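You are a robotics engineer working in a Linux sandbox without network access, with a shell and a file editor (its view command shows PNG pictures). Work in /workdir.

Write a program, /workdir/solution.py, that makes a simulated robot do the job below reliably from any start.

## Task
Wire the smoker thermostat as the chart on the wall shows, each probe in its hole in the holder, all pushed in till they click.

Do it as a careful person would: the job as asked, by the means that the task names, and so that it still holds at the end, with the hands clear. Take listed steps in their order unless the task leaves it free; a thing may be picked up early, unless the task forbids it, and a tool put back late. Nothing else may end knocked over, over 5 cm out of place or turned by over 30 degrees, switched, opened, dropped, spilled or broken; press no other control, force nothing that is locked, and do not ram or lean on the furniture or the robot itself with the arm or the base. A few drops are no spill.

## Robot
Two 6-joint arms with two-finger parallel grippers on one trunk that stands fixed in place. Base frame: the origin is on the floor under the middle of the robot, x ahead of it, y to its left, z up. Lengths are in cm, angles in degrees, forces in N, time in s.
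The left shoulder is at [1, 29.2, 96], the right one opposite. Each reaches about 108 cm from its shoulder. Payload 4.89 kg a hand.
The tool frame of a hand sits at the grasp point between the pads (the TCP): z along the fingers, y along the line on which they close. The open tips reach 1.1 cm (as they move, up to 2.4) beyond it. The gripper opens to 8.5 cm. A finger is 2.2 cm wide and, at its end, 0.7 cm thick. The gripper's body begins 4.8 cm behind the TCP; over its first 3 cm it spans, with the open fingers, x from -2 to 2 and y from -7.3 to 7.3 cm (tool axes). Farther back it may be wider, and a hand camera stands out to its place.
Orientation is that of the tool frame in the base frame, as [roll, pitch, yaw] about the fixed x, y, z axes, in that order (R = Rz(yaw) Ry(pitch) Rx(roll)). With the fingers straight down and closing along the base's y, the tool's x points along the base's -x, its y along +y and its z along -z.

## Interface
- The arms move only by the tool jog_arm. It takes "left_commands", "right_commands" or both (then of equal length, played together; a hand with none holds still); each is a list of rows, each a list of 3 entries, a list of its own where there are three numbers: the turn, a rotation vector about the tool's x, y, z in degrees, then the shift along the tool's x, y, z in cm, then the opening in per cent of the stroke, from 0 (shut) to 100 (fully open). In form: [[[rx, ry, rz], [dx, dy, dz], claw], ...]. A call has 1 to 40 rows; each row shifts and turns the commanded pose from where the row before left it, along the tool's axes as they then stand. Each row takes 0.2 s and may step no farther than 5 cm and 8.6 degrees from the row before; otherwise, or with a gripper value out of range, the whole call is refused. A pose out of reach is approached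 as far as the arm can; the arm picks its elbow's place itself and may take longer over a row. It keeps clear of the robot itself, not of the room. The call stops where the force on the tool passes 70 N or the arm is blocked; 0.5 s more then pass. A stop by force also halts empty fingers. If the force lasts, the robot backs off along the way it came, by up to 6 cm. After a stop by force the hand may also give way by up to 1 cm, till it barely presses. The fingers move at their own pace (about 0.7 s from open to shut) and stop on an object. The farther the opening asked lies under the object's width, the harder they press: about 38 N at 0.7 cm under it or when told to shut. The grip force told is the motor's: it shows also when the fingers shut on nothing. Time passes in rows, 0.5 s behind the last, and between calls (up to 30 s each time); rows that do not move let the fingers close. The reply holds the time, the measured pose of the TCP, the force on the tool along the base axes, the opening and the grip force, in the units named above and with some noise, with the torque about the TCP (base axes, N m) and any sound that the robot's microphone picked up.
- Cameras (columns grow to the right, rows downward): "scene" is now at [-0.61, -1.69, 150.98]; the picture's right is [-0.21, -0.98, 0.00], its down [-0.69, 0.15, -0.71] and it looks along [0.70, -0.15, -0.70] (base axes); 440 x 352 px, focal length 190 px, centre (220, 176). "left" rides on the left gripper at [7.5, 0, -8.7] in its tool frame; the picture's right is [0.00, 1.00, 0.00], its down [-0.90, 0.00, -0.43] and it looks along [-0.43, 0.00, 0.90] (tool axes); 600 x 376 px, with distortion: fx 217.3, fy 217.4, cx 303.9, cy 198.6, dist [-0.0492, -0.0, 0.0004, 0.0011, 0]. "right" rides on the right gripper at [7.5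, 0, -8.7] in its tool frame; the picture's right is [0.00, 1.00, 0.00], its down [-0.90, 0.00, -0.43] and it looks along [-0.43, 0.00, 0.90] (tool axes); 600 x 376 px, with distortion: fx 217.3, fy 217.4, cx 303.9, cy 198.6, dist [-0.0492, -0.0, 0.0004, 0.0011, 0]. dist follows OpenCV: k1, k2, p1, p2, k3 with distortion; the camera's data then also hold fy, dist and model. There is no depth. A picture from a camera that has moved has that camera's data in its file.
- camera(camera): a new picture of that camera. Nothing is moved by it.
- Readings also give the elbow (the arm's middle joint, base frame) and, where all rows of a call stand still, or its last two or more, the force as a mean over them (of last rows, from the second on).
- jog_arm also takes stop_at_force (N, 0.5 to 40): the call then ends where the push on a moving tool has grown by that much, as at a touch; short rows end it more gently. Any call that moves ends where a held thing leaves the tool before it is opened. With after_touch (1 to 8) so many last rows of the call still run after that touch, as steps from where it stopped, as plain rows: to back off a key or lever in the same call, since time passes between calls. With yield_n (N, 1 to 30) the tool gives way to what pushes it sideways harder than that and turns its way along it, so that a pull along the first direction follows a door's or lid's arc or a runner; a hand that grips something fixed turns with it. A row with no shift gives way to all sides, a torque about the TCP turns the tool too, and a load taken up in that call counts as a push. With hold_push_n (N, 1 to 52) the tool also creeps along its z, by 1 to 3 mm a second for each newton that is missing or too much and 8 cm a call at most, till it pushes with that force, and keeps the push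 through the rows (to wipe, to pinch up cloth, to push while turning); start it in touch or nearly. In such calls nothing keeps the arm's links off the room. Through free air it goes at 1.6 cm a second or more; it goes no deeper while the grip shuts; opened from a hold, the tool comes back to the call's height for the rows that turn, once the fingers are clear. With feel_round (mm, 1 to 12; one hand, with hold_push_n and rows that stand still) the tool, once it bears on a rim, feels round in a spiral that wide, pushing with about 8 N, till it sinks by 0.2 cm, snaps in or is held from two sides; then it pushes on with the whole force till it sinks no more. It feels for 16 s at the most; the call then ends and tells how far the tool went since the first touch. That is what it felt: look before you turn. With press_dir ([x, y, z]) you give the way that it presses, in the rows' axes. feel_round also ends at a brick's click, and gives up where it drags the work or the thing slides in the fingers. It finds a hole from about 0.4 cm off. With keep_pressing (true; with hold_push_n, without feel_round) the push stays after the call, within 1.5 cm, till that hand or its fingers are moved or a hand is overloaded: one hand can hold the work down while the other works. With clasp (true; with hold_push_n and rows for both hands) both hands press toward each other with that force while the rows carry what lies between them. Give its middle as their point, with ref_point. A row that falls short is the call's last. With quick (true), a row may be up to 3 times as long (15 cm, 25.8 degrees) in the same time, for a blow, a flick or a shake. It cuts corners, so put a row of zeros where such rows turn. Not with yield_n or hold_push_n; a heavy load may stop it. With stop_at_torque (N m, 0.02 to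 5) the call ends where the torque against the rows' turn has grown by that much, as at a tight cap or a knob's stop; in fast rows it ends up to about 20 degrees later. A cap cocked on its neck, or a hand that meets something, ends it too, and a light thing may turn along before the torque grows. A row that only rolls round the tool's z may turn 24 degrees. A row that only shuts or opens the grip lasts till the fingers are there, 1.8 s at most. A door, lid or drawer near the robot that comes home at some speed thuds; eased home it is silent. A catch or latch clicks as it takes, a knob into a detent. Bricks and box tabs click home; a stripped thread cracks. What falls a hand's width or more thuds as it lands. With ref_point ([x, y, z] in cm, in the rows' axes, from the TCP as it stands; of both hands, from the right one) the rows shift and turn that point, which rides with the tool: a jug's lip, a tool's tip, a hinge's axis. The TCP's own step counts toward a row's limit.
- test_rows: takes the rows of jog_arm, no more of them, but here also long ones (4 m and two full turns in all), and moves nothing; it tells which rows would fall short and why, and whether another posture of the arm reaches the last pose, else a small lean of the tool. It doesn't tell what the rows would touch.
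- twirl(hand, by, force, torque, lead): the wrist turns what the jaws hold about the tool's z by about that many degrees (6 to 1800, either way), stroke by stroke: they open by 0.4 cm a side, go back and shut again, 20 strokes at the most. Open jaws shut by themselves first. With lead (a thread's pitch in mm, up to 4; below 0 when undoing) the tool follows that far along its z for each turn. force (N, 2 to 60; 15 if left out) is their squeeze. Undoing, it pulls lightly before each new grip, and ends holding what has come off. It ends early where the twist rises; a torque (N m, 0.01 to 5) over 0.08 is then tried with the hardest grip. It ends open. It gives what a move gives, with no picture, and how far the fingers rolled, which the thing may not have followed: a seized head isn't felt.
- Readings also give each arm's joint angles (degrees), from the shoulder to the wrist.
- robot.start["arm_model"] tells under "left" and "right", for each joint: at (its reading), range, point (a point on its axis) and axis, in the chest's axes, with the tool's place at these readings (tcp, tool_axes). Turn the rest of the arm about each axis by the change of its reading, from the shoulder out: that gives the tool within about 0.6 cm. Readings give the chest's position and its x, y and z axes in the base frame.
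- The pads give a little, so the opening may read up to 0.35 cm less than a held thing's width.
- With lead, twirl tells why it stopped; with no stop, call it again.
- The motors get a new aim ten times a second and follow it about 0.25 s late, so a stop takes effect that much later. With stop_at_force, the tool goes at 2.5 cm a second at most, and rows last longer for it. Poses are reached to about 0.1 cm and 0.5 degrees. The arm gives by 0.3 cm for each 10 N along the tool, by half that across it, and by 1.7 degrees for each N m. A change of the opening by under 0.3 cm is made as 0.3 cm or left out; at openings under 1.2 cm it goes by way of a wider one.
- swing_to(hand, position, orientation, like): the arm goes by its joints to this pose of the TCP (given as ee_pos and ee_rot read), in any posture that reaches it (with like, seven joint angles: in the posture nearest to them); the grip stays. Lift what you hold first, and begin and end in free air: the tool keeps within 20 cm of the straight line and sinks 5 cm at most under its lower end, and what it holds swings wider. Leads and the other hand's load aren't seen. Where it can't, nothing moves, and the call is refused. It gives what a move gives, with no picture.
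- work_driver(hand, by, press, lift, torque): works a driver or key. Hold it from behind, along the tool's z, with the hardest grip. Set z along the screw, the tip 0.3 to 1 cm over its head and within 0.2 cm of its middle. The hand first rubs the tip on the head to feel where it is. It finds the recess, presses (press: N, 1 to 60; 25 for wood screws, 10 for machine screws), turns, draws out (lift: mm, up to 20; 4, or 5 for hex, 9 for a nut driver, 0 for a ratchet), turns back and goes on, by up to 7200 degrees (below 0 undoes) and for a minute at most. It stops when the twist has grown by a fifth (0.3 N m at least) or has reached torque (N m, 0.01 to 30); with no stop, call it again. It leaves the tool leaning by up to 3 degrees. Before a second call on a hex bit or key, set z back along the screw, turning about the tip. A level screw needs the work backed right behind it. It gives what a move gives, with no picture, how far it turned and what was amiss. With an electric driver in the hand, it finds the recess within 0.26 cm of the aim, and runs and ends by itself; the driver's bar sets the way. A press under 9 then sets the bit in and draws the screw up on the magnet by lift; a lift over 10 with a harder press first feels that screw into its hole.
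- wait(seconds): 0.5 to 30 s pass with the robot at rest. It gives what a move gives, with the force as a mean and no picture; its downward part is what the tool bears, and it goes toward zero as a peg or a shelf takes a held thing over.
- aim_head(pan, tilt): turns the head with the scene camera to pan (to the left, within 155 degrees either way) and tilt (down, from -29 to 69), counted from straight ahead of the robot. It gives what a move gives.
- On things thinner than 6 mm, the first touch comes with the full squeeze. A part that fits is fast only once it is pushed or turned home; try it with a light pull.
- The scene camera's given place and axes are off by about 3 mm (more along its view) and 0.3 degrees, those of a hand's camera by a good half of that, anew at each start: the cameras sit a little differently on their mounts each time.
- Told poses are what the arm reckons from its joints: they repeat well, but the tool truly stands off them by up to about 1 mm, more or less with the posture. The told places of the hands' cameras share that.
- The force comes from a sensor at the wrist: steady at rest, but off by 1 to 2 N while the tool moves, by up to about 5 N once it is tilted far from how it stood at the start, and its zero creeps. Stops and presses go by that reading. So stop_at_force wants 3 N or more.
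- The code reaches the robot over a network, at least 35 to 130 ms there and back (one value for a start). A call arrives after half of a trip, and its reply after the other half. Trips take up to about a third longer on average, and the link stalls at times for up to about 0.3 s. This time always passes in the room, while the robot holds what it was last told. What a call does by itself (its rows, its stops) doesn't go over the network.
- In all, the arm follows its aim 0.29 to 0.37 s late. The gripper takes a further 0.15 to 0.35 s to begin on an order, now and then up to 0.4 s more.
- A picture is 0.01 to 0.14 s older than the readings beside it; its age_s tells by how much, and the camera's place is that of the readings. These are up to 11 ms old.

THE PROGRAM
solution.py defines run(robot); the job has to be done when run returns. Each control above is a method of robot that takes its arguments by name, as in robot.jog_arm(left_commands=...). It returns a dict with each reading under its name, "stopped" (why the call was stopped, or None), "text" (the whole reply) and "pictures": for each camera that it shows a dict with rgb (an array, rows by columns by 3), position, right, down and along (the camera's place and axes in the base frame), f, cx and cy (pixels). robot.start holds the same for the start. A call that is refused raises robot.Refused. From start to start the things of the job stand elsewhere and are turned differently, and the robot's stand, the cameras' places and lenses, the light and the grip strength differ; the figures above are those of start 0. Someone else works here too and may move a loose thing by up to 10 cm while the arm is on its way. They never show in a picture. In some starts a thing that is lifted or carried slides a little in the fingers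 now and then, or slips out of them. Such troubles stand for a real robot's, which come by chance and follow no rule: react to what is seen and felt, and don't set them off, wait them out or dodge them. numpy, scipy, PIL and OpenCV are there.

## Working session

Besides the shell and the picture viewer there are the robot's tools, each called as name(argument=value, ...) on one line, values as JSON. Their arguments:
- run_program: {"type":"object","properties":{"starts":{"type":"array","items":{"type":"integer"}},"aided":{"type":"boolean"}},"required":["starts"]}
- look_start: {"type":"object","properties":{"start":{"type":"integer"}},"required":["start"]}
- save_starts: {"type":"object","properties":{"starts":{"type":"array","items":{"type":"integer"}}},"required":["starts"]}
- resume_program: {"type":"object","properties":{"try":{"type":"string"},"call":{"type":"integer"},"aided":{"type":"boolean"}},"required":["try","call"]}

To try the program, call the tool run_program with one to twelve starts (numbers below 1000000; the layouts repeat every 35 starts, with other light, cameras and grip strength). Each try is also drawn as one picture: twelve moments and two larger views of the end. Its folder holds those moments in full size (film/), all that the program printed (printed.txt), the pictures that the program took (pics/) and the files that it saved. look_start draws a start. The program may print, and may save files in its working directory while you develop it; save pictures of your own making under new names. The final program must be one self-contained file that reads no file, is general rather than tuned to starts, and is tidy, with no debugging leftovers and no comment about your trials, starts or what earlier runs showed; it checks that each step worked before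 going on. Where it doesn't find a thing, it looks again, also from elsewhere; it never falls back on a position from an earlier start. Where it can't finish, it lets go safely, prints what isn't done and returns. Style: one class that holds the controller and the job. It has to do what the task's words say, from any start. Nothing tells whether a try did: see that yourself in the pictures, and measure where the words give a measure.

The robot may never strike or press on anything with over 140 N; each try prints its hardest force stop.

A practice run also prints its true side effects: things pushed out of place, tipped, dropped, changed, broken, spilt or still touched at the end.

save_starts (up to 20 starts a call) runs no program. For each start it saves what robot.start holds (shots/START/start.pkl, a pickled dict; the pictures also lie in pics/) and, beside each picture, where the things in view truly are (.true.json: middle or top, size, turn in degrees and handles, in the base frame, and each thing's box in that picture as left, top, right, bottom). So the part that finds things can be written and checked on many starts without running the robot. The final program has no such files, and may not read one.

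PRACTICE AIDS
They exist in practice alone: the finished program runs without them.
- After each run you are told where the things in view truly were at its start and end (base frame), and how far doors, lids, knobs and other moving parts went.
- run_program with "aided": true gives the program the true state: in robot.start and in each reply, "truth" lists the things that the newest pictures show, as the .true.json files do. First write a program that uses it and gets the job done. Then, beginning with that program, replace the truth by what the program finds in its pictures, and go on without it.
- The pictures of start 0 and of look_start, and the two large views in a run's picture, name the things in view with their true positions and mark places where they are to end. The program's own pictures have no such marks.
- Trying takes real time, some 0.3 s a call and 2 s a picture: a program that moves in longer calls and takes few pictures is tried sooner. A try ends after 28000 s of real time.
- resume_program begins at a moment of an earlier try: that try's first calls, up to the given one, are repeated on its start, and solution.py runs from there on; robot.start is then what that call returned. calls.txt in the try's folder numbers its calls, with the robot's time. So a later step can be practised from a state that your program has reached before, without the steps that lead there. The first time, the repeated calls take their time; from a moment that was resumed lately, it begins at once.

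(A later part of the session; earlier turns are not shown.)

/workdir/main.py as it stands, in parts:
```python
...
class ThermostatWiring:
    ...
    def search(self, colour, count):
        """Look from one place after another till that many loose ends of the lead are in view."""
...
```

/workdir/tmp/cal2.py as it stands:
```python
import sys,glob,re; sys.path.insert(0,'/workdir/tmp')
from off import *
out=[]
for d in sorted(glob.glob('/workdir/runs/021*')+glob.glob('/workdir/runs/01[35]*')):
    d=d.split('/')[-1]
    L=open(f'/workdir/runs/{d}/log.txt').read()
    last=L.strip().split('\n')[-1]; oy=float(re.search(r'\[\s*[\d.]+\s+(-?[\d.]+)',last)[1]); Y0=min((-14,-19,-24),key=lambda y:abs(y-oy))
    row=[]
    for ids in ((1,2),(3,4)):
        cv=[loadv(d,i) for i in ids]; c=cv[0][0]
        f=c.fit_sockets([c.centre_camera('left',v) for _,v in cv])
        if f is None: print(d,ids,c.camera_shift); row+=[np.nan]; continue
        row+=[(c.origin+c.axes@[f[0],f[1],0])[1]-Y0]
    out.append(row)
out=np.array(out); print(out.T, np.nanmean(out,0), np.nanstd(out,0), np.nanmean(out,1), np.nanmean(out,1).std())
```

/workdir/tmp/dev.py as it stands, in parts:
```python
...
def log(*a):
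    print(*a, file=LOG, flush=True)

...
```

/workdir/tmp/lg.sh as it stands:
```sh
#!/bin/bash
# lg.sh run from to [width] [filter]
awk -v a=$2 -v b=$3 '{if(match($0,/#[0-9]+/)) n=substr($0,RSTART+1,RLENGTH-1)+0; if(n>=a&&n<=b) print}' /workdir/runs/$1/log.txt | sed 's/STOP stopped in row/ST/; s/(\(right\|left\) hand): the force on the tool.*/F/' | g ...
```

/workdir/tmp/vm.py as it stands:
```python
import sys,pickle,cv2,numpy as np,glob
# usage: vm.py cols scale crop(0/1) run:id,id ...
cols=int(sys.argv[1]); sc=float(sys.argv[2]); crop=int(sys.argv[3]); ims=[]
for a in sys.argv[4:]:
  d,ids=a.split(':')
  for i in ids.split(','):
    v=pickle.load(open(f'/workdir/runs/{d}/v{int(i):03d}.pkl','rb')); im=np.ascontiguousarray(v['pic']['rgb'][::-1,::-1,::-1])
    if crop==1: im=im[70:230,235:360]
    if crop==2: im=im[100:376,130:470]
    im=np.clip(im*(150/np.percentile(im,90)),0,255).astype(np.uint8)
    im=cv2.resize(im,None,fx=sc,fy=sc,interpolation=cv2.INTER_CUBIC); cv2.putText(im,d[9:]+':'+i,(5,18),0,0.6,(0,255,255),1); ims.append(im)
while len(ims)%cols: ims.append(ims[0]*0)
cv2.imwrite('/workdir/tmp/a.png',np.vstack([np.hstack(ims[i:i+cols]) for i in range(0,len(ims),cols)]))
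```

```bash
cd /workdir; head -c 1500 runs/013_start21/log.txt | cut -c1-200; cat runs/013_start21/printed.txt | cut -c1-200; sed -i "s/    d=d.split('\/')\[-1\]/    d=d.split('\/')[-1]\n    if d=='013_start21': continue/" tmp/cal2.py; python3 tmp/cal2.py
```

```text
> locate #0
   . #1 t2 l n4 g- p[57.96  8.05 27.03] h0 F[ 0.   0.7 -0.4] op8.53  
  look v000 #2 left [57.96  8.05 27.03]
< find_battery #2 None
   . #3 t4 l n5 g- p[53.97 21.99 27.04] h-0 F[ 0.   0.7 -0.4] op8.53  
  look v001 #4 left [53.97 21.99 27.04]
< find_battery #4 None
   . #5 t6 l n9 g- p[54.05 -4.01 26.94] h0 F[-0.6  1.2 -0.6] op8.53  
  look v002 #6 left [54.05 -4.01 26.94]
< find_battery #6 None
   . #7 t8 l n6 g- p[45.06 10.03 27.03] h-0 F[ 0.4  0.6 -0.6] op8.53  
  look v003 #8 left [45.06 10.03 27.03]
< find_battery #8 None
   . #9 t12 l n28 g- p[ 5.82 29.32 30.24] h-0 F[ 0.   0.4 -0.6] op8.53  
origin [ 0.  0. 74.] []
stopped: the sockets were not found
not done: blue lead in FLAT, blue lead in HOLDER C, yellow lead in POINT, yellow lead in HOLDER A, red lead in PIT, red lead in HOLDER B, white lead in FAN, white lead in BLOWER, black lead in POWER, 
calls 9 pics 4 clock 12.3
[[ 0.01 -0.01 -0.    0.02  0.17 -0.01  0.02  0.03  0.08 -0.   -0.01 -0.04 -0.03  0.16  0.06  0.06 -0.04 -0.1  -0.1  -0.08  0.03  0.06 -0.09 -0.01 -0.01 -0.04 -0.05  0.02  0.04 -0.04  0.05  0.04
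  -0.03]
 [-0.07  0.01 -0.03 -0.16  0.02 -0.    0.01 -0.02 -0.03 -0.07 -0.02 -0.   -0.07  0.01 -0.08  0.11  0.01  0.01  0.09 -0.04 -0.02 -0.05 -0.06  0.   -0.03 -0.07  0.   -0.06  0.01 -0.05 -0.06  0.01
  -0.02]] [ 0.01 -0.02] [0.06 0.05] [-0.03 -0.   -0.01 -0.07  0.09 -0.01  0.02  0.    0.03 -0.03 -0.01 -0.02 -0.05  0.09 -0.01  0.08 -0.01 -0.05 -0.01 -0.06  0.01  0.01 -0.08 -0.01 -0.02 -0.05 -0.02 -0.02  0.02 -0.04 -0.01  0.03 -0.02] 0.03977940042232923
```

run_program(starts=[18,6,32,33,34,53,45,56,61,50,42,47], aided=true)

```text
start 18: the program ran to its end; ended at 1063 s after 478 calls; force stops 0; side effects: none; picture: runs/022_start18/film.png
truly, at the start (base frame, cm): black lead middle [67.2, 11.1, 74.3]; black plug middle [77.0, 11.9, 74.7], turned -101.0 degrees; black plug middle [76.1, 6.8, 74.7], turned -101.0 degrees; white lead middle [65.8, -3.6, 74.3]; white plug middle [74.9, -0.5, 74.7], turned -85.0 degrees; white plug middle [75.6, -5.5, 74.7], turned -88.0 degrees; red lead middle [60.6, -9.6, 74.4]; red plug middle [70.9, -10.3, 74.7], turned -107.0 degrees; red probe middle [69.8, -15.5, 74.7], turned -108.0 degrees; blue lead middle [61.4, -25.0, 74.4]; blue plug middle [70.7, -20.6, 74.7], turned -78.0 degrees; blue probe middle [72.1, -25.6, 74.7], turned -80.0 degrees; yellow lead middle [57.3, -33.2, 74.3]; yellow plug middle [67.2, -31.4, 74.8], turned -98.0 degrees; yellow probe middle [67.7, -36.8, 74.7], turned -92.0 degrees; drip pan middle [48.2, 35.2, 76.1], turned 0.0 degrees
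truly, at the end (base frame, cm): black lead middle [72.9, 2.7, 76.9]; black plug middle [81.5, 12.0, 79.0], turned -90.0 degrees; black plug middle [81.5, -6.4, 79.0], turned -90.0 degrees; white lead middle [72.5, -4.1, 76.4]; white plug middle [81.5, 1.8, 79.0], turned -90.0 degrees; white plug middle [81.5, -10.2, 79.0], turned -90.0 degrees; red lead middle [73.8, -23.1, 76.4]; red plug middle [81.7, -14.0, 79.0], turned -90.0 degrees; red probe middle [83.5, -32.2, 79.0], turned -90.0 degrees; blue lead middle [73.8, -27.0, 76.2]; blue plug middle [81.7, -17.8, 79.0], turned -90.0 degrees; blue probe middle [83.5, -36.4, 79.0], turned -90.0 degrees; yellow lead middle [74.8, -28.1, 76.6]; yellow plug middle [79.6, -22.9, 74.8], turned 153.0 degrees; yellow probe middle [83.5, -28.0, 79.0], turned -90.0 degrees; drip pan middle [48.2, 35.2, 76.1], turned 0.0 degrees
blue lead: clicked into HOLDER C
blue lead: clicked into FLAT
red lead: clicked into HOLDER B
red lead: clicked into PIT
yellow lead: clicked into HOLDER A
white lead: clicked into BLOWER
white lead: clicked into FAN
black lead: clicked into POWER
black lead: clicked into BATTERY
not done: yellow lead in POINT
calls 478 pics 124 clock 1063.1

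start 6: the program ran to its end; ended at 944 s after 427 calls; force stops 0; side effects: none; picture: runs/022_start6/film.png
truly, at the start (base frame, cm): black lead middle [67.9, 9.2, 74.4]; black plug middle [77.7, 9.5, 74.7], turned -104.0 degrees; black plug middle [76.7, 4.6, 74.7], turned -107.0 degrees; white lead middle [73.4, 4.0, 74.3]; white plug middle [83.2, 4.6, 74.7], turned -102.0 degrees; white plug middle [82.2, -0.5, 74.7], turned -102.0 degrees; red lead middle [67.1, -19.0, 74.3]; red plug middle [74.9, -12.2, 74.7], turned -63.0 degrees; red probe middle [77.6, -16.7, 74.7], turned -63.0 degrees; blue lead middle [71.1, -31.4, 74.3]; blue plug middle [77.9, -23.6, 74.7], turned -55.0 degrees; blue probe middle [81.1, -27.6, 74.7], turned -55.0 degrees; yellow lead middle [69.0, -39.4, 74.4]; yellow plug middle [78.8, -36.7, 74.7], turned -91.0 degrees; yellow probe middle [79.6, -41.9, 74.7], turned -87.0 degrees
truly, at the end (base frame, cm): black lead middle [80.6, -1.1, 78.7]; black plug middle [86.5, 7.0, 79.0], turned -90.0 degrees; white lead middle [83.6, -7.2, 77.3]; white plug middle [86.5, -3.2, 79.0], turned 90.0 degrees; red lead middle [78.6, -28.6, 76.8]; red probe middle [88.5, -37.2, 79.0], turned -90.0 degrees; blue lead middle [78.6, -32.5, 76.8]; yellow lead middle [77.6, -30.2, 76.9]; yellow plug middle [86.7, -26.6, 79.0], turned -90.0 degrees; yellow probe middle [88.5, -33.0, 79.0], turned -90.0 degrees; drip pan middle [53.2, 30.2, 76.1], turned 0.0 degrees; heat baffle middle [57.3, 50.2, 77.2], turned 0.0 degrees; peppered brisket piece middle [50.1, 50.5, 76.0], turned 0.0 degrees; cooking grate middle [70.3, 33.2, 75.9], turned -90.0 degrees
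blue lead: clicked into HOLDER C
blue lead: clicked into FLAT
red lead: clicked into HOLDER B
red lead: clicked into PIT
yellow lead: clicked into POINT
yellow lead: clicked into HOLDER A
white lead: clicked into FAN
white lead: clicked into BLOWER
black lead: clicked into BATTERY
black lead: clicked into POWER
white lead: clicked into BLOWER
all five leads are wired
calls 427 pics 78 clock 944.4

start 32: the program ran to its end; ended at 682 s after 315 calls; force stops 0; side effects: none; picture: runs/022_start32/film.png
truly, at the start (base frame, cm): black lead middle [67.0, 12.9, 74.3]; black plug middle [76.8, 13.2, 74.7], turned -104.0 degrees; black plug middle [75.6, 8.2, 74.7], turned -104.0 degrees; white lead middle [68.1, 2.4, 74.3]; white plug middle [77.6, -0.2, 74.7], turned -120.0 degrees; white plug middle [75.0, -4.6, 74.7], turned -120.0 degrees; red lead middle [68.9, -14.5, 74.4]; red plug middle [78.0, -9.6, 74.7], turned -75.0 degrees; red probe middle [79.6, -14.5, 74.7], turned -75.0 degrees; blue lead middle [67.3, -20.1, 74.3]; blue plug middle [77.6, -19.5, 74.7], turned -100.0 degrees; blue probe middle [77.0, -24.6, 74.7], turned -100.0 degrees; yellow lead middle [65.7, -35.2, 74.3]; yellow plug middle [76.0, -35.0, 74.7], turned -103.0 degrees; yellow probe middle [75.2, -40.1, 74.7], turned -103.0 degrees
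truly, at the end (base frame, cm): black lead middle [78.0, 2.7, 76.7]; black plug middle [86.5, 12.0, 79.0], turned -90.0 degrees; white lead middle [77.4, -4.3, 76.5]; white plug middle [86.5, 1.8, 79.0], turned -90.0 degrees; red lead middle [80.1, -23.8, 76.9]; red probe middle [88.5, -32.2, 79.0], turned -90.0 degrees; blue lead middle [81.1, -28.5, 76.8]; blue probe middle [88.5, -36.4, 79.0], turned -90.0 degrees; yellow lead middle [77.7, -25.2, 76.7]; yellow probe middle [88.5, -28.0, 79.0], turned -90.0 degrees; drip pan middle [53.2, 35.2, 76.1], turned 0.0 degrees; cooking grate middle [70.3, 38.2, 75.9], turned -90.0 degrees; heat baffle middle [57.3, 55.2, 77.2], turned 0.0 degrees; peppered brisket piece middle [50.1, 55.5, 76.0], turned 0.0 degrees
blue lead: clicked into FLAT
blue lead: clicked into HOLDER C
red lead: clicked into HOLDER B
red lead: clicked into PIT
yellow lead: clicked into POINT
yellow lead: clicked into HOLDER A
white lead: clicked into FAN
white lead: clicked into BLOWER
black lead: clicked into POWER
black lead: clicked into BATTERY
all five leads are wired
calls 315 pics 66 clock 682.2

start 33: the program ran to its end; ended at 711 s after 317 calls; force stops 0; side effects: none; picture: runs/022_start33/film.png
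truly, at the start (base frame, cm): black lead middle [72.6, 17.7, 74.3]; black plug middle [82.1, 15.1, 74.7], turned -121.0 degrees; black plug middle [79.4, 10.6, 74.7], turned -121.0 degrees; white lead middle [73.6, 0.7, 74.3]; white plug middle [82.1, 5.7, 74.7], turned -75.0 degrees; white plug middle [83.4, 0.7, 74.7], turned -75.0 degrees; red lead middle [67.5, -7.8, 74.3]; red plug middle [77.8, -6.6, 74.7], turned -97.0 degrees; red probe middle [77.4, -11.8, 74.7], turned -97.0 degrees; blue lead middle [69.2, -25.8, 74.3]; blue plug middle [78.7, -22.0, 74.7], turned -82.0 degrees; blue probe middle [79.8, -27.0, 74.7], turned -82.0 degrees; yellow lead middle [69.4, -44.6, 74.3]; yellow plug middle [76.9, -37.5, 74.7], turned -60.0 degrees; yellow probe middle [79.7, -41.8, 74.7], turned -60.0 degrees; drip pan middle [53.2, 35.2, 76.1], turned 0.0 degrees
truly, at the end (base frame, cm): black lead middle [77.9, 2.7, 76.8]; black plug middle [86.5, 12.0, 79.0], turned -90.0 degrees; white lead middle [77.4, -4.2, 76.6]; white plug middle [86.5, 1.8, 79.0], turned -90.0 degrees; red lead middle [78.5, -23.5, 77.0]; red probe middle [88.5, -32.2, 79.0], turned -90.0 degrees; blue lead middle [78.6, -27.1, 76.8]; blue probe middle [88.5, -36.4, 79.0], turned -90.0 degrees; yellow lead middle [77.6, -25.0, 77.2]; yellow probe middle [88.5, -28.0, 79.0], turned -90.0 degrees; drip pan middle [53.2, 35.2, 76.1], turned 0.0 degrees; cooking grate middle [70.3, 38.2, 75.9], turned -90.0 degrees; heat baffle middle [57.3, 55.2, 77.2], turned 0.0 degrees; peppered brisket piece middle [50.1, 55.5, 76.0], turned 0.0 degrees
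blue lead: clicked into FLAT
blue lead: clicked into HOLDER C
red lead: clicked into HOLDER B
red lead: clicked into PIT
yellow lead: clicked into POINT
yellow lead: clicked into HOLDER A
white lead: clicked into FAN
white lead: clicked into BLOWER
black lead: clicked into POWER
black lead: clicked into BATTERY
all five leads are wired
calls 317 pics 66 clock 711.2

start 34: the program ran to its end; ended at 1008 s after 458 calls; force stops 0; side effects: none; picture: runs/022_start34/film.png
truly, at the start (base frame, cm): black lead middle [60.7, 13.0, 74.1]; black plug middle [71.2, 14.1, 74.7], turned -90.0 degrees; black plug middle [69.0, 9.7, 74.7], turned -97.0 degrees; white lead middle [64.7, 1.1, 74.2]; white plug middle [74.5, 2.8, 74.7], turned -86.0 degrees; white plug middle [73.8, -2.2, 74.7], turned -99.0 degrees; red lead middle [67.2, -18.1, 74.5]; red plug middle [75.5, -12.1, 74.7], turned -67.0 degrees; red probe middle [78.0, -16.7, 74.7], turned -71.0 degrees; blue lead middle [67.3, -20.1, 74.3]; blue plug middle [77.2, -23.3, 74.7], turned -121.0 degrees; blue probe middle [74.7, -27.8, 74.7], turned -121.0 degrees; yellow lead middle [73.6, -34.4, 74.3]; yellow plug middle [84.0, -34.8, 74.7], turned -106.0 degrees; yellow probe middle [82.8, -39.9, 74.7], turned -106.0 degrees; drip pan middle [53.2, 35.2, 76.1], turned 0.0 degrees
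truly, at the end (base frame, cm): black lead middle [78.0, 2.7, 76.9]; black plug middle [86.5, 12.0, 79.0], turned -90.0 degrees; white lead middle [77.4, -4.2, 76.6]; white plug middle [86.5, 1.8, 79.0], turned -90.0 degrees; red lead middle [81.7, -22.7, 77.2]; red probe middle [88.5, -32.2, 79.0], turned -90.0 degrees; blue lead middle [79.8, -28.5, 76.8]; blue probe middle [88.5, -36.4, 79.0], turned -90.0 degrees; yellow lead middle [77.7, -25.3, 76.8]; yellow probe middle [88.5, -28.0, 79.0], turned -90.0 degrees; drip pan middle [53.2, 35.2, 76.1], turned 0.0 degrees; cooking grate middle [70.3, 38.2, 75.9], turned -90.0 degrees; heat baffle middle [57.3, 55.2, 77.2], turned 0.0 degrees; peppered brisket piece middle [50.1, 55.5, 76.0], turned 0.0 degrees
blue lead: clicked into FLAT
blue lead: clicked into HOLDER C
red lead: clicked into HOLDER B
red lead: clicked into PIT
yellow lead: clicked into POINT
yellow lead: clicked into HOLDER A
white lead: clicked into FAN
white lead: clicked into BLOWER
black lead: clicked into POWER
black lead: clicked into BATTERY
all five leads are wired
calls 458 pics 86 clock 1007.9

start 53: the program ran to its end; ended at 706 s after 319 calls; force stops 0; side effects: none; picture: runs/022_start53/film.png
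truly, at the start (base frame, cm): black lead middle [67.2, 11.1, 74.3]; black plug middle [77.0, 11.9, 74.7], turned -101.0 degrees; black plug middle [76.1, 6.8, 74.7], turned -101.0 degrees; white lead middle [65.8, -3.6, 74.3]; white plug middle [74.9, -0.4, 74.7], turned -85.0 degrees; white plug middle [75.6, -5.4, 74.7], turned -88.0 degrees; red lead middle [60.6, -9.6, 74.4]; red plug middle [70.9, -10.2, 74.7], turned -107.0 degrees; red probe middle [69.8, -15.5, 74.7], turned -108.0 degrees; blue lead middle [61.4, -24.9, 74.4]; blue plug middle [70.7, -20.5, 74.7], turned -78.0 degrees; blue probe middle [72.1, -25.6, 74.7], turned -80.0 degrees; yellow lead middle [57.3, -33.2, 74.3]; yellow plug middle [67.2, -31.3, 74.8], turned -98.0 degrees; yellow probe middle [67.7, -36.8, 74.7], turned -92.0 degrees; drip pan middle [48.2, 35.2, 76.1], turned 0.0 degrees
truly, at the end (base frame, cm): black lead middle [72.9, 2.9, 76.8]; black plug middle [81.5, 12.0, 79.0], turned -90.0 degrees; black plug middle [81.5, -6.4, 79.0], turned -90.0 degrees; white lead middle [72.5, -4.1, 76.4]; white plug middle [81.5, 1.8, 79.0], turned -90.0 degrees; white plug middle [81.5, -10.2, 79.0], turned -90.0 degrees; red lead middle [73.7, -23.1, 76.4]; red plug middle [81.7, -14.0, 79.0], turned -90.0 degrees; red probe middle [83.5, -32.2, 79.0], turned -90.0 degrees; blue lead middle [73.8, -27.1, 76.3]; blue plug middle [81.7, -17.8, 79.0], turned -90.0 degrees; blue probe middle [83.5, -36.4, 79.0], turned -90.0 degrees; yellow lead middle [74.0, -27.6, 76.7]; yellow plug middle [81.7, -21.6, 79.0], turned -90.0 degrees; yellow probe middle [83.5, -28.0, 79.0], turned -90.0 degrees; drip pan middle [48.2, 35.2, 76.1], turned 0.0 degrees
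blue lead: clicked into HOLDER C
blue lead: clicked into FLAT
red lead: clicked into HOLDER B
red lead: clicked into PIT
yellow lead: clicked into POINT
yellow lead: clicked into HOLDER A
white lead: clicked into BLOWER
white lead: clicked into FAN
black lead: clicked into BATTERY
black lead: clicked into POWER
all five leads are wired
calls 319 pics 66 clock 705.5

start 45: the program ran to its end; ended at 602 s after 294 calls; force stops 0; side effects: none; picture: runs/022_start45/film.png
truly, at the start (base frame, cm): black lead middle [61.0, 8.6, 74.3]; black plug middle [68.9, 14.4, 74.7], turned -69.0 degrees; black plug middle [70.8, 9.5, 74.7], turned -69.0 degrees; white lead middle [56.6, -5.4, 74.3]; white plug middle [65.5, -1.1, 74.7], turned -80.0 degrees; white plug middle [66.4, -6.2, 74.7], turned -80.0 degrees; red lead middle [59.8, -17.3, 74.3]; red plug middle [68.3, -11.5, 74.7], turned -69.0 degrees; red probe middle [70.5, -16.2, 74.7], turned -69.0 degrees; blue lead middle [61.6, -22.3, 74.4]; blue plug middle [71.8, -23.6, 74.7], turned -111.0 degrees; blue probe middle [70.2, -28.6, 74.7], turned -111.0 degrees; yellow lead middle [60.3, -38.6, 74.3]; yellow plug middle [70.7, -38.8, 74.7], turned -105.0 degrees; yellow probe middle [69.7, -43.8, 74.7], turned -105.0 degrees
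truly, at the end (base frame, cm): black lead middle [67.9, 2.7, 76.9]; black plug middle [76.5, 12.0, 79.0], turned -90.0 degrees; black plug middle [76.5, -6.4, 79.0], turned -90.0 degrees; white lead middle [67.5, -4.1, 76.4]; white plug middle [76.5, 1.8, 79.0], turned -90.0 degrees; white plug middle [76.5, -10.2, 79.0], turned -90.0 degrees; red lead middle [69.4, -23.9, 76.0]; red plug middle [76.7, -14.0, 78.9], turned -90.0 degrees; red probe middle [78.5, -32.2, 79.0], turned -90.0 degrees; blue lead middle [68.8, -27.3, 76.3]; blue plug middle [76.7, -17.8, 79.0], turned -90.0 degrees; blue probe middle [78.5, -36.4, 79.0], turned -90.0 degrees; yellow lead middle [67.7, -25.0, 76.9]; yellow plug middle [76.7, -21.6, 79.0], turned -90.0 degrees; yellow probe middle [78.5, -28.0, 79.0], turned -90.0 degrees; drip pan middle [43.2, 35.2, 76.1], turned 0.0 degrees
blue lead: clicked into FLAT
blue lead: clicked into HOLDER C
red lead: clicked into HOLDER B
red lead: clicked into PIT
yellow lead: clicked into POINT
yellow lead: clicked into HOLDER A
white lead: clicked into BLOWER
white lead: clicked into FAN
black lead: clicked into POWER
black lead: clicked into BATTERY
all five leads are wired
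calls 294 pics 59 clock 601.7

start 56: the program ran to its end; ended at 698 s after 316 calls; force stops 0; side effects: none; picture: runs/022_start56/film.png
truly, at the start (base frame, cm): black lead middle [68.2, 12.7, 74.4]; black plug middle [76.8, 17.6, 74.7], turned -75.0 degrees; black plug middle [77.9, 12.5, 74.7], turned -78.0 degrees; white lead middle [67.0, 3.4, 74.3]; white plug middle [76.6, 1.2, 74.7], turned -119.0 degrees; white plug middle [74.2, -3.4, 74.7], turned -118.0 degrees; red lead middle [71.1, -8.6, 74.3]; red plug middle [81.4, -8.6, 74.7], turned -104.0 degrees; red probe middle [80.5, -13.7, 74.7], turned -104.0 degrees; blue lead middle [66.3, -20.2, 74.3]; blue plug middle [76.2, -23.0, 74.7], turned -120.0 degrees; blue probe middle [73.9, -27.7, 74.7], turned -120.0 degrees; yellow lead middle [80.5, -40.4, 74.3]; yellow plug middle [90.8, -40.5, 74.7], turned -104.0 degrees; yellow probe middle [89.9, -45.5, 74.7], turned -104.0 degrees; drip pan middle [53.2, 35.2, 76.1], turned 0.0 degrees
truly, at the end (base frame, cm): black lead middle [77.9, 2.7, 76.8]; black plug middle [86.5, 12.0, 79.0], turned -90.0 degrees; white lead middle [77.4, -4.2, 76.5]; white plug middle [86.5, 1.8, 79.0], turned -90.0 degrees; red lead middle [78.5, -23.6, 76.9]; red probe middle [88.5, -32.2, 79.0], turned -90.0 degrees; blue lead middle [78.6, -27.2, 76.7]; blue probe middle [88.5, -36.4, 79.0], turned -90.0 degrees; yellow lead middle [77.6, -25.0, 77.1]; yellow probe middle [88.5, -28.0, 79.0], turned -90.0 degrees; drip pan middle [53.2, 35.2, 76.1], turned 0.0 degrees; cooking grate middle [70.3, 38.2, 75.9], turned -90.0 degrees; heat baffle middle [57.3, 55.2, 77.2], turned 0.0 degrees; peppered brisket piece middle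 [50.1, 55.5, 76.0], turned 0.0 degrees
blue lead: clicked into FLAT
blue lead: clicked into HOLDER C
red lead: clicked into HOLDER B
red lead: clicked into PIT
yellow lead: clicked into POINT
yellow lead: clicked into HOLDER A
white lead: clicked into FAN
white lead: clicked into BLOWER
black lead: clicked into POWER
black lead: clicked into BATTERY
all five leads are wired
calls 316 pics 65 clock 698.4

start 61: the program ran to its end; ended at 1116 s after 500 calls; force stops 0; side effects: none; picture: runs/022_start61/film.png
truly, at the start (base frame, cm): black lead middle [65.7, 11.4, 74.3]; black plug middle [75.6, 11.6, 74.7], turned -104.0 degrees; black plug middle [74.3, 6.6, 74.7], turned -104.0 degrees; white lead middle [71.0, 0.9, 74.4]; white plug middle [81.3, 3.0, 74.7], turned -94.0 degrees; white plug middle [79.6, -1.8, 74.7], turned -88.0 degrees; red lead middle [71.4, -7.8, 74.4]; red plug middle [81.5, -10.1, 74.7], turned -112.0 degrees; red probe middle [79.5, -14.6, 74.7], turned -118.0 degrees; blue lead middle [72.4, -23.4, 74.3]; blue plug middle [82.7, -23.1, 74.7], turned -102.0 degrees; blue probe middle [82.0, -28.2, 74.7], turned -102.0 degrees; yellow lead middle [66.0, -38.7, 74.3]; yellow plug middle [75.3, -34.3, 74.7], turned -78.0 degrees; yellow probe middle [76.6, -39.3, 74.7], turned -78.0 degrees; drip pan middle [53.2, 35.2, 76.1], turned 0.0 degrees
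truly, at the end (base frame, cm): black lead middle [77.9, 2.9, 76.9]; black plug middle [86.5, 12.0, 79.0], turned -90.0 degrees; white lead middle [77.6, -5.8, 76.5]; white plug middle [86.5, 1.8, 79.0], turned -90.0 degrees; red lead middle [78.8, -23.1, 76.3]; red probe middle [88.5, -32.2, 79.0], turned -90.0 degrees; blue lead middle [79.6, -26.8, 76.9]; blue probe middle [88.5, -36.4, 79.0], turned -90.0 degrees; yellow lead middle [77.8, -23.7, 76.5]; yellow probe middle [88.5, -28.0, 79.0], turned -90.0 degrees; drip pan middle [53.2, 35.2, 76.1], turned 0.0 degrees; peppered brisket piece middle [50.1, 55.5, 76.0], turned 0.0 degrees; heat baffle middle [57.3, 55.2, 77.2], turned 0.0 degrees; cooking grate middle [70.3, 38.2, 75.9], turned -90.0 degrees
blue lead: clicked into FLAT
blue lead: clicked into HOLDER C
red lead: clicked into HOLDER B
red lead: clicked into PIT
yellow lead: clicked into POINT
yellow lead: clicked into HOLDER A
white lead: clicked into BLOWER
white lead: clicked into FAN
black lead: clicked into BATTERY
black lead: clicked into POWER
all five leads are wired
calls 500 pics 93 clock 1116.1

start 50: the program ran to its end; ended at 633 s after 302 calls; force stops 0; side effects: none; picture: runs/022_start50/film.png
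truly, at the start (base frame, cm): black lead middle [73.5, 4.9, 74.3]; black plug middle [80.1, 12.2, 74.7], turned -58.0 degrees; black plug middle [82.9, 7.9, 74.7], turned -58.0 degrees; white lead middle [65.9, -3.1, 74.3]; white plug middle [75.6, -1.0, 74.7], turned -93.0 degrees; white plug middle [75.3, -6.2, 74.7], turned -93.0 degrees; red lead middle [70.0, -11.4, 74.3]; red plug middle [80.4, -11.9, 74.7], turned -106.0 degrees; red probe middle [79.2, -16.9, 74.7], turned -106.0 degrees; blue lead middle [72.6, -20.9, 74.3]; blue plug middle [82.8, -22.6, 74.7], turned -113.0 degrees; blue probe middle [81.1, -27.5, 74.7], turned -113.0 degrees; yellow lead middle [77.8, -48.7, 74.3]; yellow plug middle [85.0, -41.3, 74.7], turned -58.0 degrees; yellow probe middle [88.0, -45.6, 74.7], turned -58.0 degrees; drip pan middle [53.2, 35.2, 76.1], turned 0.0 degrees
truly, at the end (base frame, cm): black lead middle [78.0, 2.7, 76.7]; black plug middle [86.5, 12.0, 79.0], turned -90.0 degrees; white lead middle [77.5, -4.5, 76.3]; white plug middle [86.5, 1.8, 79.0], turned -91.0 degrees; red lead middle [78.7, -23.5, 76.6]; red probe middle [88.5, -32.2, 79.0], turned -90.0 degrees; blue lead middle [78.8, -27.2, 76.4]; blue probe middle [88.5, -36.4, 79.0], turned -90.0 degrees; yellow lead middle [77.8, -23.3, 76.7]; yellow probe middle [88.5, -28.0, 79.0], turned -90.0 degrees; drip pan middle [53.2, 35.2, 76.1], turned 0.0 degrees; cooking grate middle [70.3, 38.2, 75.9], turned -90.0 degrees; heat baffle middle [57.3, 55.2, 77.2], turned 0.0 degrees; peppered brisket piece middle [50.1, 55.5, 76.0], turned 0.0 degrees
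blue lead: clicked into FLAT
blue lead: clicked into HOLDER C
red lead: clicked into HOLDER B
red lead: clicked into PIT
yellow lead: clicked into POINT
yellow lead: clicked into HOLDER A
white lead: clicked into FAN
white lead: clicked into BLOWER
black lead: clicked into POWER
black lead: clicked into BATTERY
all five leads are wired
calls 302 pics 63 clock 633.0

start 42: the program ran to its end; ended at 697 s after 320 calls; force stops 0; side effects: none; picture: runs/022_start42/film.png
truly, at the start (base frame, cm): black lead middle [63.3, 14.5, 74.3]; black plug middle [73.1, 15.2, 74.7], turned -101.0 degrees; black plug middle [72.1, 10.2, 74.7], turned -101.0 degrees; white lead middle [60.0, 4.3, 74.2]; white plug middle [69.8, 4.0, 74.7], turned -107.0 degrees; white plug middle [68.3, -0.9, 74.7], turned -107.0 degrees; red lead middle [65.1, -14.8, 74.3]; red plug middle [75.3, -13.0, 74.7], turned -94.0 degrees; red probe middle [75.3, -18.2, 74.7], turned -94.0 degrees; blue lead middle [64.9, -24.2, 74.3]; blue plug middle [75.7, -23.9, 74.7], turned -99.0 degrees; blue probe middle [74.0, -29.0, 74.7], turned -103.0 degrees; yellow lead middle [65.2, -33.9, 74.3]; yellow plug middle [75.1, -37.6, 74.7], turned -116.0 degrees; yellow probe middle [72.3, -41.7, 74.7], turned -125.0 degrees; drip pan middle [48.2, 35.2, 76.1], turned 0.0 degrees
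truly, at the end (base frame, cm): black lead middle [73.0, 2.7, 76.9]; black plug middle [81.5, 12.0, 79.0], turned -90.0 degrees; black plug middle [81.5, -6.4, 79.0], turned -90.0 degrees; white lead middle [72.4, -4.2, 76.6]; white plug middle [81.5, 1.8, 79.0], turned -90.0 degrees; white plug middle [81.5, -10.2, 79.0], turned -90.0 degrees; red lead middle [73.6, -23.5, 76.8]; red plug middle [81.7, -14.0, 79.0], turned -90.0 degrees; red probe middle [83.5, -32.2, 79.0], turned -90.0 degrees; blue lead middle [73.6, -27.5, 76.8]; blue plug middle [81.7, -17.8, 79.0], turned -90.0 degrees; blue probe middle [83.5, -36.4, 79.0], turned -90.0 degrees; yellow lead middle [72.7, -25.2, 76.9]; yellow plug middle [81.7, -21.6, 79.0], turned -90.0 degrees; yellow probe middle [83.5, -28.0, 79.0], turned -90.0 degrees; drip pan middle [48.2, 35.2, 76.1], turned 0.0 degrees
blue lead: clicked into HOLDER C
blue lead: clicked into FLAT
red lead: clicked into HOLDER B
red lead: clicked into PIT
yellow lead: clicked into POINT
yellow lead: clicked into HOLDER A
white lead: clicked into FAN
white lead: clicked into BLOWER
black lead: clicked into POWER
black lead: clicked into BATTERY
all five leads are wired
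calls 320 pics 66 clock 697.1

start 47: the program ran to its end; ended at 637 s after 298 calls; force stops 0; side effects: none; picture: runs/022_start47/film.png
truly, at the start (base frame, cm): black lead middle [55.9, 13.9, 74.1]; black plug middle [65.8, 14.2, 74.7], turned -103.0 degrees; black plug middle [64.6, 9.3, 74.7], turned -103.0 degrees; white lead middle [67.2, 8.4, 74.3]; white plug middle [77.0, 9.6, 74.7], turned -98.0 degrees; white plug middle [76.2, 4.5, 74.7], turned -98.0 degrees; red lead middle [63.9, -10.1, 74.3]; red plug middle [74.1, -11.6, 74.7], turned -112.0 degrees; red probe middle [72.5, -16.5, 74.7], turned -112.0 degrees; blue lead middle [63.0, -25.8, 74.3]; blue plug middle [73.0, -23.4, 74.7], turned -90.0 degrees; blue probe middle [73.3, -28.6, 74.7], turned -90.0 degrees; yellow lead middle [64.5, -45.5, 74.3]; yellow plug middle [71.7, -38.0, 74.7], turned -58.0 degrees; yellow probe middle [74.7, -42.2, 74.7], turned -57.0 degrees; drip pan middle [48.2, 35.2, 76.1], turned 0.0 degrees
truly, at the end (base frame, cm): black lead middle [73.0, 2.9, 76.7]; black plug middle [81.5, 12.0, 79.0], turned -90.0 degrees; black plug middle [81.5, -6.4, 79.0], turned -90.0 degrees; white lead middle [72.5, -4.1, 76.3]; white plug middle [81.5, 1.8, 79.0], turned -90.0 degrees; white plug middle [81.5, -10.2, 79.0], turned -90.0 degrees; red lead middle [73.6, -23.6, 76.8]; red plug middle [81.7, -14.0, 79.0], turned -90.0 degrees; red probe middle [83.5, -32.2, 79.0], turned -90.0 degrees; blue lead middle [73.6, -27.3, 76.6]; blue plug middle [81.7, -17.8, 79.0], turned -90.0 degrees; blue probe middle [83.5, -36.4, 79.0], turned -90.0 degrees; yellow lead middle [72.6, -25.2, 77.0]; yellow plug middle [81.7, -21.6, 79.0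], turned -90.0 degrees; yellow probe middle [83.5, -28.0, 79.0], turned -90.0 degrees; drip pan middle [48.2, 35.2, 76.1], turned 0.0 degrees
blue lead: clicked into FLAT
blue lead: clicked into HOLDER C
red lead: clicked into HOLDER B
red lead: clicked into PIT
yellow lead: clicked into POINT
yellow lead: clicked into HOLDER A
white lead: clicked into FAN
white lead: clicked into BLOWER
black lead: clicked into BATTERY
black lead: clicked into POWER
all five leads are wired
calls 298 pics 63 clock 637.1
```

```bash
cd /workdir; cp main.py tmp/main_v6.py; python3 tmp/sum.py 022
```

```text
022_start18 | room put#32 put#51 | blu C(h65) FLA(h67) | red B(h-20) PIT(h76)x4 | yel put#176 feel#217 feel#220 again#222 POI(h-5)x7FAIL#229 A(h-95 s-15) noplan noplan APP#261 noplan APP#265 noplan noplan APP#269 noplan noplan APP#273 noplan noplan APP#277 noplan noplan APP#281 noplan noplan APP#285 noplan noplan APP#289 | whi BLO(h6) FAN(h-15) | bla POW(h-11) BAT(h46)x3 | insp | yel noplan noplan APP#402 noplan noplan APP#406 noplan noplan APP#410 noplan noplan APP#414 noplan noplan APP#418 noplan noplan APP#422 noplan noplan APP#426 noplan noplan APP#430 | insp | yel noplan noplan APP#442 noplan noplan APP#446 noplan noplan APP#450 noplan noplan APP#454 noplan noplan APP#458 noplan noplan APP#462 noplan noplan APP#466 noplan noplan APP#470 | insp == ['not done: yellow lead in POINT', 'calls 478 pics 124 clock 1063.1']
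022_start32 | room put#32 put#50 | blu FLA(h-9) C(h-32) | red B(h62) PIT(h79) | yel POI(h-9) A(h-64) | whi FAN(h-31) BLO(h33) | bla POW(h-13) BAT(h62) | insp == ['all five leads are wired', 'calls 315 pics 66 clock 682.2']
022_start33 | room put#32 put#50 | blu FLA(h9) C(h-31)x3 | red B(h-8) PIT(h77) | yel POI(h-9) A(h-71)x3 | whi FAN(h15)x3 BLO(h42) | bla POW(h-31) BAT(h53) | insp == ['all five leads are wired', 'calls 317 pics 66 clock 711.2']
022_start34 | room put#32 put#50 | blu FLA(h-30) C(h-58)x7 | red feel#140 B(h13)x1FAIL#144 put#144 snag#168 B(h67 e3.0)x0FAIL#168 put#168 snag#170 snag#191 B(h12 e4.5)x0FAIL#191 put#191 snag#192 B(h12 e2.5 c) PICK#239 put#254 PIT(h14) | yel POI(h-14) A(h-64) | whi FAN(h-9) BLO(h56) | bla POW(h-7) BAT(h81) | insp P P == ['all five leads are wired', 'calls 458 pics 86 clock 1007.9']
022_start42 | room put#32 put#50 | blu feel#84 C(h-14)x4 FLA(h38) | red B(h-5 c) PIT(h61) | yel POI(h-10) A(h-63) | whi FAN(h-17) BLO(h55) | bla POW(h-10) BAT(h63) | insp == ['all five leads are wired', 'calls 320 pics 66 clock 697.1']
022_start45 | room | blu FLA(h-20) C(h-23) | red B(h64 e3.0) PIT(h75)x4 | yel POI(h-14)x3 A(h-68) | whi BLO(h11) FAN(h-37) | bla POW(h21) BAT(h63) | insp == ['all five leads are wired', 'calls 294 pics 59 clock 601.7']
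022_start47 | room put#32 | blu FLA(h0) C(h-42) | red B(h-24) PIT(h49 s-15) | yel POI(h60) A(h-65) | whi FAN(h-9) BLO(h39) | bla BAT(h29) POW(h-53) | insp == ['all five leads are wired', 'calls 298 pics 63 clock 637.1']
022_start50 | room | blu FLA(h-22) C(h-26) | red B(h-18 c) PIT(h63) | yel POI(h32) put#162 A(h-22) | whi FAN(h-12) BLO(h-6) | bla POW(h21 s-15) BAT(h55) | insp == ['all five leads are wired', 'calls 302 pics 63 clock 633.0']
022_start53 | room put#32 put#51 | blu C(h65) FLA(h67) | red B(h-20) PIT(h76) | yel feel#181 POI(h-19 s15)x3 A(h-67) | whi BLO(h5) FAN(h-15) | bla BAT(h-10) POW(h-10) | insp == ['all five leads are wired', 'calls 319 pics 66 clock 705.5']
022_start56 | room | blu FLA(h-29) C(h-62) | red B(h-15) PIT(h49 s-15) | yel drag#140 again#170 POI(h4) A(h-64) | whi FAN(h-29) BLO(h41) | bla POW(h12) BAT(h74) | insp == ['all five leads are wired', 'calls 316 pics 65 clock 698.4']
022_start6 | room put#32 put#50 | blu C(h34) FLA(h65) | red B(h26) PIT(h85) | yel POI(h-11) A(h-64) | whi FAN(h-13) BLO(h31) | bla BAT(h33) APP#289 POW(h1) | insp POP#318 P Pgone P P P P P P P P | whi BLO(h-105) | insp == ['all five leads are wired', 'calls 427 pics 78 clock 944.4']
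022_start61 | room put#32 put#50 | blu FLA(h-11) C(h-25) | red B(h-30) drag#144 again#170 PIT(h36 s-15) | yel POI(h-9) feel#227 again#231 A(h-62)FAIL#239 put#239 A(h-22) | whi BLO(h62) APP#302 APP#310 drag#323 snag#325 drag#342 snag#344 snag#362 FAN(h-34)x0FAIL#362 put#362 FAN(h-33) | bla BAT(h-13) POW(h-48) | insp P P P P P P P == ['all five leads are wired', 'calls 500 pics 93 clock 1116.1']
```

```bash
cd /workdir && cat > tmp/inh.py <<'E'
import re,glob,sys
for d in sorted(sum([glob.glob(f'/workdir/runs/{a}*') for a in sys.argv[1:]],[])):
    for l in open(d+'/log.txt'):
        if l.startswith('> insert'): n=0; ih=''; st=l.split()[2]; g=re.search(r' h-?\d+ skew.* flip',l)[0]; ex=''
        if 'inhand' in l: ih=l.strip()[7:]
        if ' g9.0 ' in l: n+=1
        if l.startswith('> ease_in') or l.startswith('> press_again'): ex='*'
        if l.startswith('< insert') and ih:
            t=int(ih.split()[-1]); z=float(re.search(r'(-?[\d.]+)\s*\]',ih)[1])
            if n!=2 or ex or abs(t-90)>2: print(d[14:],st,ih,n,ex,g,l.split()[-1])
E
python3 tmp/inh.py 022; tmp/lg.sh 022_start6 305 322 170 'found\|plan\|search\|shares'
```

```text
022_start18 #146 PIT off [0.28 0.   0.27] h 1.0 tilt 89 4   h76 skew0 t15 en0.0 covFalse flip True
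022_start18 #194 POINT off [-0.27  0.17  0.6 ] h -33.0 tilt 65 7 *  h-5 skew0 t15 en0.0 covFalse flip False
022_start18 #375 BATTERY off [0.15 0.01 0.02] h 0.0 tilt 90 3   h46 skew0 t15 en0.0 covFalse flip True
022_start33 #92 HOLDER C off [-0.12  0.04 -0.11] h -1.0 tilt 88 3   h-31 skew0 t15 en0.0 covFalse flip True
022_start33 #193 HOLDER A off [-0.09  0.12 -0.09] h -1.0 tilt 88 3   h-71 skew0 t15 en0.0 covFalse flip True
022_start33 #221 FAN off [-0.22  0.02 -0.09] h 0.0 tilt 88 3   h15 skew0 t15 en0.0 covFalse flip True
022_start34 #92 HOLDER C off [ 0.14 -0.02 -0.12] h 0.0 tilt 88 7   h-58 skew0 t15 en0.0 covFalse flip True
022_start34 #133 HOLDER B off [ 0.42 -0.01 -0.01] h 1.0 tilt 90 1 *  h13 skew0 t15 en0.0 covFalse flip False
022_start42 #68 HOLDER C off [ 0.28 -0.03  0.21] h 0.0 tilt 92 4 *  h-14 skew0 t15 en0.0 covFalse flip True
022_start45 #114 PIT off [0.14 0.06 0.11] h 0.0 tilt 94 4   h75 skew0 t15 en0.0 covFalse flip True
022_start45 #145 POINT off [-0.03 -0.04 -0.12] h 0.0 tilt 87 3   h-14 skew0 t15 en0.0 covFalse flip True
022_start53 #170 POINT off [-0.19  0.01  0.17] h -10.0 tilt 81 3 *  h-19 skew15 t15 en0.0 covFalse flip True
022_start56 #158 POINT off [ 0.08  0.03 -0.05] h 0.0 tilt 90 2 *  h4 skew0 t15 en0.0 covFalse flip True
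022_start6 #306 POWER off [0.26 0.01 0.15] h -1.0 tilt 86 2   h1 skew0 t15 en0.0 covFalse flip True
022_start61 #162 PIT off [0.31 0.13 0.02] h 1.0 tilt 91 2 *  h36 skew-15 t8 en0.0 covFalse flip True
022_start61 #216 HOLDER A off [0.05 0.04 0.08] h 0.0 tilt 90 2 *  h-62 skew0 t15 en0.0 covFalse flip False
   . #305 t661 r n1 g- p[-7.29 15.91  2.74] h1 F[ 0.   0.3 -0.6] op1.40  
  look v065 #306 right [-7.29 15.91  2.74]
< pick #306 True
> insert #306 grip[right black->POWER at [-6.75 15.91  0.68] h1 skew0 t15 en0.0 covFalse flip0 behind0.0 op3.0 direct1 cost2.8]
   . #307 t665 r n3 g6.0 p[-7.25 15.91 11.06] h1 F[ 0.4  0.5 -2.4] op1.40  
   . #308 t670 r n3 g6.0 p[-5.53  7.64 11.05] h0 F[-0.4  1.2 -0.7] op1.40  
   . #309 t671 r n2 g6.0 p[-4.19  7.61  8.31] h0 F[0.2 0.  0. ] op1.40  
  look v066 #310 right [-4.19  7.61  8.31]
  inhand POWER off [0.26 0.01 0.15] h -1.0 tilt 86
   . #311 t674 r n18 g9.0 p[-3.2   7.67  8.24] h0 F[-2.1  0.6  0.1] op1.40 ST 10 F
   . #312 t675 r n1 g30.0 p[-4.15  7.64  8.28] h0 F[-0.2  0.6 -0.2] op1.40  
   . #313 t676 r n1 g6.0 p[-4.13  7.64  7.05] h0 F[0.1 0.7 0.1] op1.40  
   . #314 t680 r n18 g9.0 p[-2.8   7.63  7.  ] h0 F[-1.1  0.6 -0.9] op1.40 ST 13 F
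> seat #314 grip[right black->POWER at [-6.75 15.91  0.68] h0 skew-1 t15 en0.0 covFalse flip0 behind0.0 op3.0 direct1 cost2.8] -2.666957407510944
   . #315 t683 r n13 g30.0 p[-2.04  7.67  6.82] h0 F[-3.3  0.4 -2.2] op1.40 ST 13 F
< push_home #315 True
< seat #315 True
< insert #315 True
   . #316 t684 r n1 g- p[-1.97  7.65  7.01] h-0 F[-0.4  0.4 -0.5] op2.56  
< wire #316 None
> inspect #316
   . #317 t689 r n3 g6.0 p[-4.12  7.61 15.61] h-0 F[ 0.1  2.3 -3.5] op2.56  
   . #318 t691 r n8 g- p[ -0.46 -15.12  20.06] h-0 F[ 0.5  0.7 -0.4] op2.56  pop
  look v067 #319 right [ -0.46 -15.12  20.06]
   . #320 t693 r n6 g- p[-0.39  1.99 20.16] h-0 F[ 0.6 -0.8 -0.2] op2.56  
  look v068 #321 right [-0.39  1.99 20.16]
   . #322 t698 r n17 g- p[-45.94 -12.95  34.72] h0 F[0.4 0.3 0.5] op2.56  
```

```bash
cd /workdir && python3 tmp/vm.py 3 0.85 0 022_start6:62,63,64,65,66,67 022_start18:33,34,35,36,37,38,39,40,41,47; grep "look v" runs/022_start18/log.txt | sed -n 32,50p | awk '{print $2,$3}' | tr '\n' ' '; tmp/lg.sh 022_start18 160 200 190 '^   \. \|search\|shares'
```

```text
v031 #146 v032 #150 v033 #165 v034 #167 v035 #171 v036 #176 v037 #184 v038 #186 v039 #189 v040 #194 v041 #198 v042 #233 v043 #235 v044 #239 v045 #244 v046 #249 v047 #259 v048 #261 v049 #263 > seat #160 grip[right red->PIT at [-11.45   0.8    0.68] h0 skew-76 t15 en0.0 covFalse flip0 behind0.0 op3.0 direct1 cost0.0] -3.3059108876463874
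< push_home #161 True
< seat #161 True
< insert #161 True
< wire #162 None
> wire #162 yellow
  look v033 #165 right [-12.14 -10.93  20.88]
  found end[yellow [ -5.43 -31.55   0.68] h-34 p0 m1.00 pin0.15] true pin5.0 err[-0.23 -0.03 -0.02] dh-3 tilt90
  found end[yellow [ -4.42 -28.58   0.68] h-33 p0 m0.96 pin0.01] true pin1.4 err[-0.2  -0.27 -0.22] dh11 tilt80
< plan #165 grip[right yellow->POINT at [ -4.63 -28.44   0.68] h-18 skew15 t30 en0.0 cov? flip0 behind0.0 op3.0 direct0 cost13.5]
  look v034 #167 right [ -5.07 -20.36  19.96]
  found end[yellow [ -4.33 -28.82   0.68] h-34 p0 m0.98 pin0.01] true pin1.4 err[-0.1  -0.52 -0.22] dh10 tilt80
  found end[yellow [ -5.26 -31.93   0.68] h-34 p0 m0.97 pin0.25] true pin5.0 err[-0.07 -0.41 -0.02] dh-3 tilt90
< plan #167 grip[right yellow->POINT at [ -4.53 -28.68   0.68] h-19 skew15 t30 en0.0 cov? flip0 behind0.0 op3.0 direct0 cost10.7]
  look v035 #171 right [ -5.56 -28.37   9.8 ]
  found end[yellow [ -5.42 -31.44   0.68] h-33 p0 m0.94 pin0.12] true pin5.0 err[-0.22  0.07 -0.02] dh-2 tilt90
  found end[yellow [ -4.25 -28.45   0.68] h-38 p0 m0.90 pin0.01] true pin1.4 err[-0.02 -0.14 -0.22] dh6 tilt80
< approach #171 grip[right yellow->POINT at [ -4.49 -28.49   0.68] h-19 skew15 t30 en0.0 covFalse flip0 behind0.0 op3.0 direct0 cost10.7]
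  look v036 #176 right [ -5.57 -28.18   3.16]
< pick #176 True
> put_down #176 view grip[right yellow->POINT at [ -4.49 -28.49   0.68] h-19 skew15 t30 en0.0 covFalse flip0 behind0.0 op3.0 direct0 cost10.7] (-10.7, -7.6, 0.0) 1.0
< put_down #181 None
  look v037 #184 right [-11.97 -10.85  20.96]
  found end[yellow [ -5.25 -31.42   0.68] h-49 p0 m0.96 pin0.13] true pin5.0 err[-0.3  -0.04 -0.02] dh-2 tilt90
  found end[yellow [ -5.58 -12.23   0.68] h-11 p0 m0.90 pin0.00] true pin1.4 err[-0.15 -0.21 -0.62] dh26 tilt65
< plan #184 grip[right yellow->POINT at [ -5.83 -12.18   0.68] h-11 skew0 t15 en0.0 cov? flip0 behind0.0 op3.0 direct1 cost0.5]
  look v038 #186 right [-5.54 -4.   19.99]
  found end[yellow [ -5.47 -12.64   0.68] h-5 p0 m1.00 pin0.00] true pin1.4 err[-0.04 -0.62 -0.62] dh32 tilt65
< plan #186 grip[right yellow->POINT at [ -5.72 -12.62   0.68] h-5 skew0 t15 en0.0 cov? flip0 behind0.0 op3.0 direct1 cost0.0]
  look v039 #189 right [ -6.26 -12.56   9.72]
  found end[yellow [ -4.96 -12.29   0.68] h-9 p0 m0.74 pin0.00] true pin1.4 err[ 0.47 -0.26 -0.62] dh28 tilt65
< approach #189 grip[right yellow->POINT at [ -5.47 -12.44   0.68] h-5 skew0 t15 en0.0 covFalse flip0 behind0.0 op3.0 direct1 cost0.0]
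  look v040 #194 right [ -6.05 -12.41   2.75]
< pick #194 True
> insert #194 grip[right yellow->POINT at [ -5.47 -12.44   0.68] h-5 skew0 t15 en0.0 covFalse flip0 behind0.0 op3.0 direct1 cost0.0]
  look v041 #198 right [-4.6  -7.6   8.27]
  inhand POINT off [-0.27  0.17  0.6 ] h -33.0 tilt 65
```

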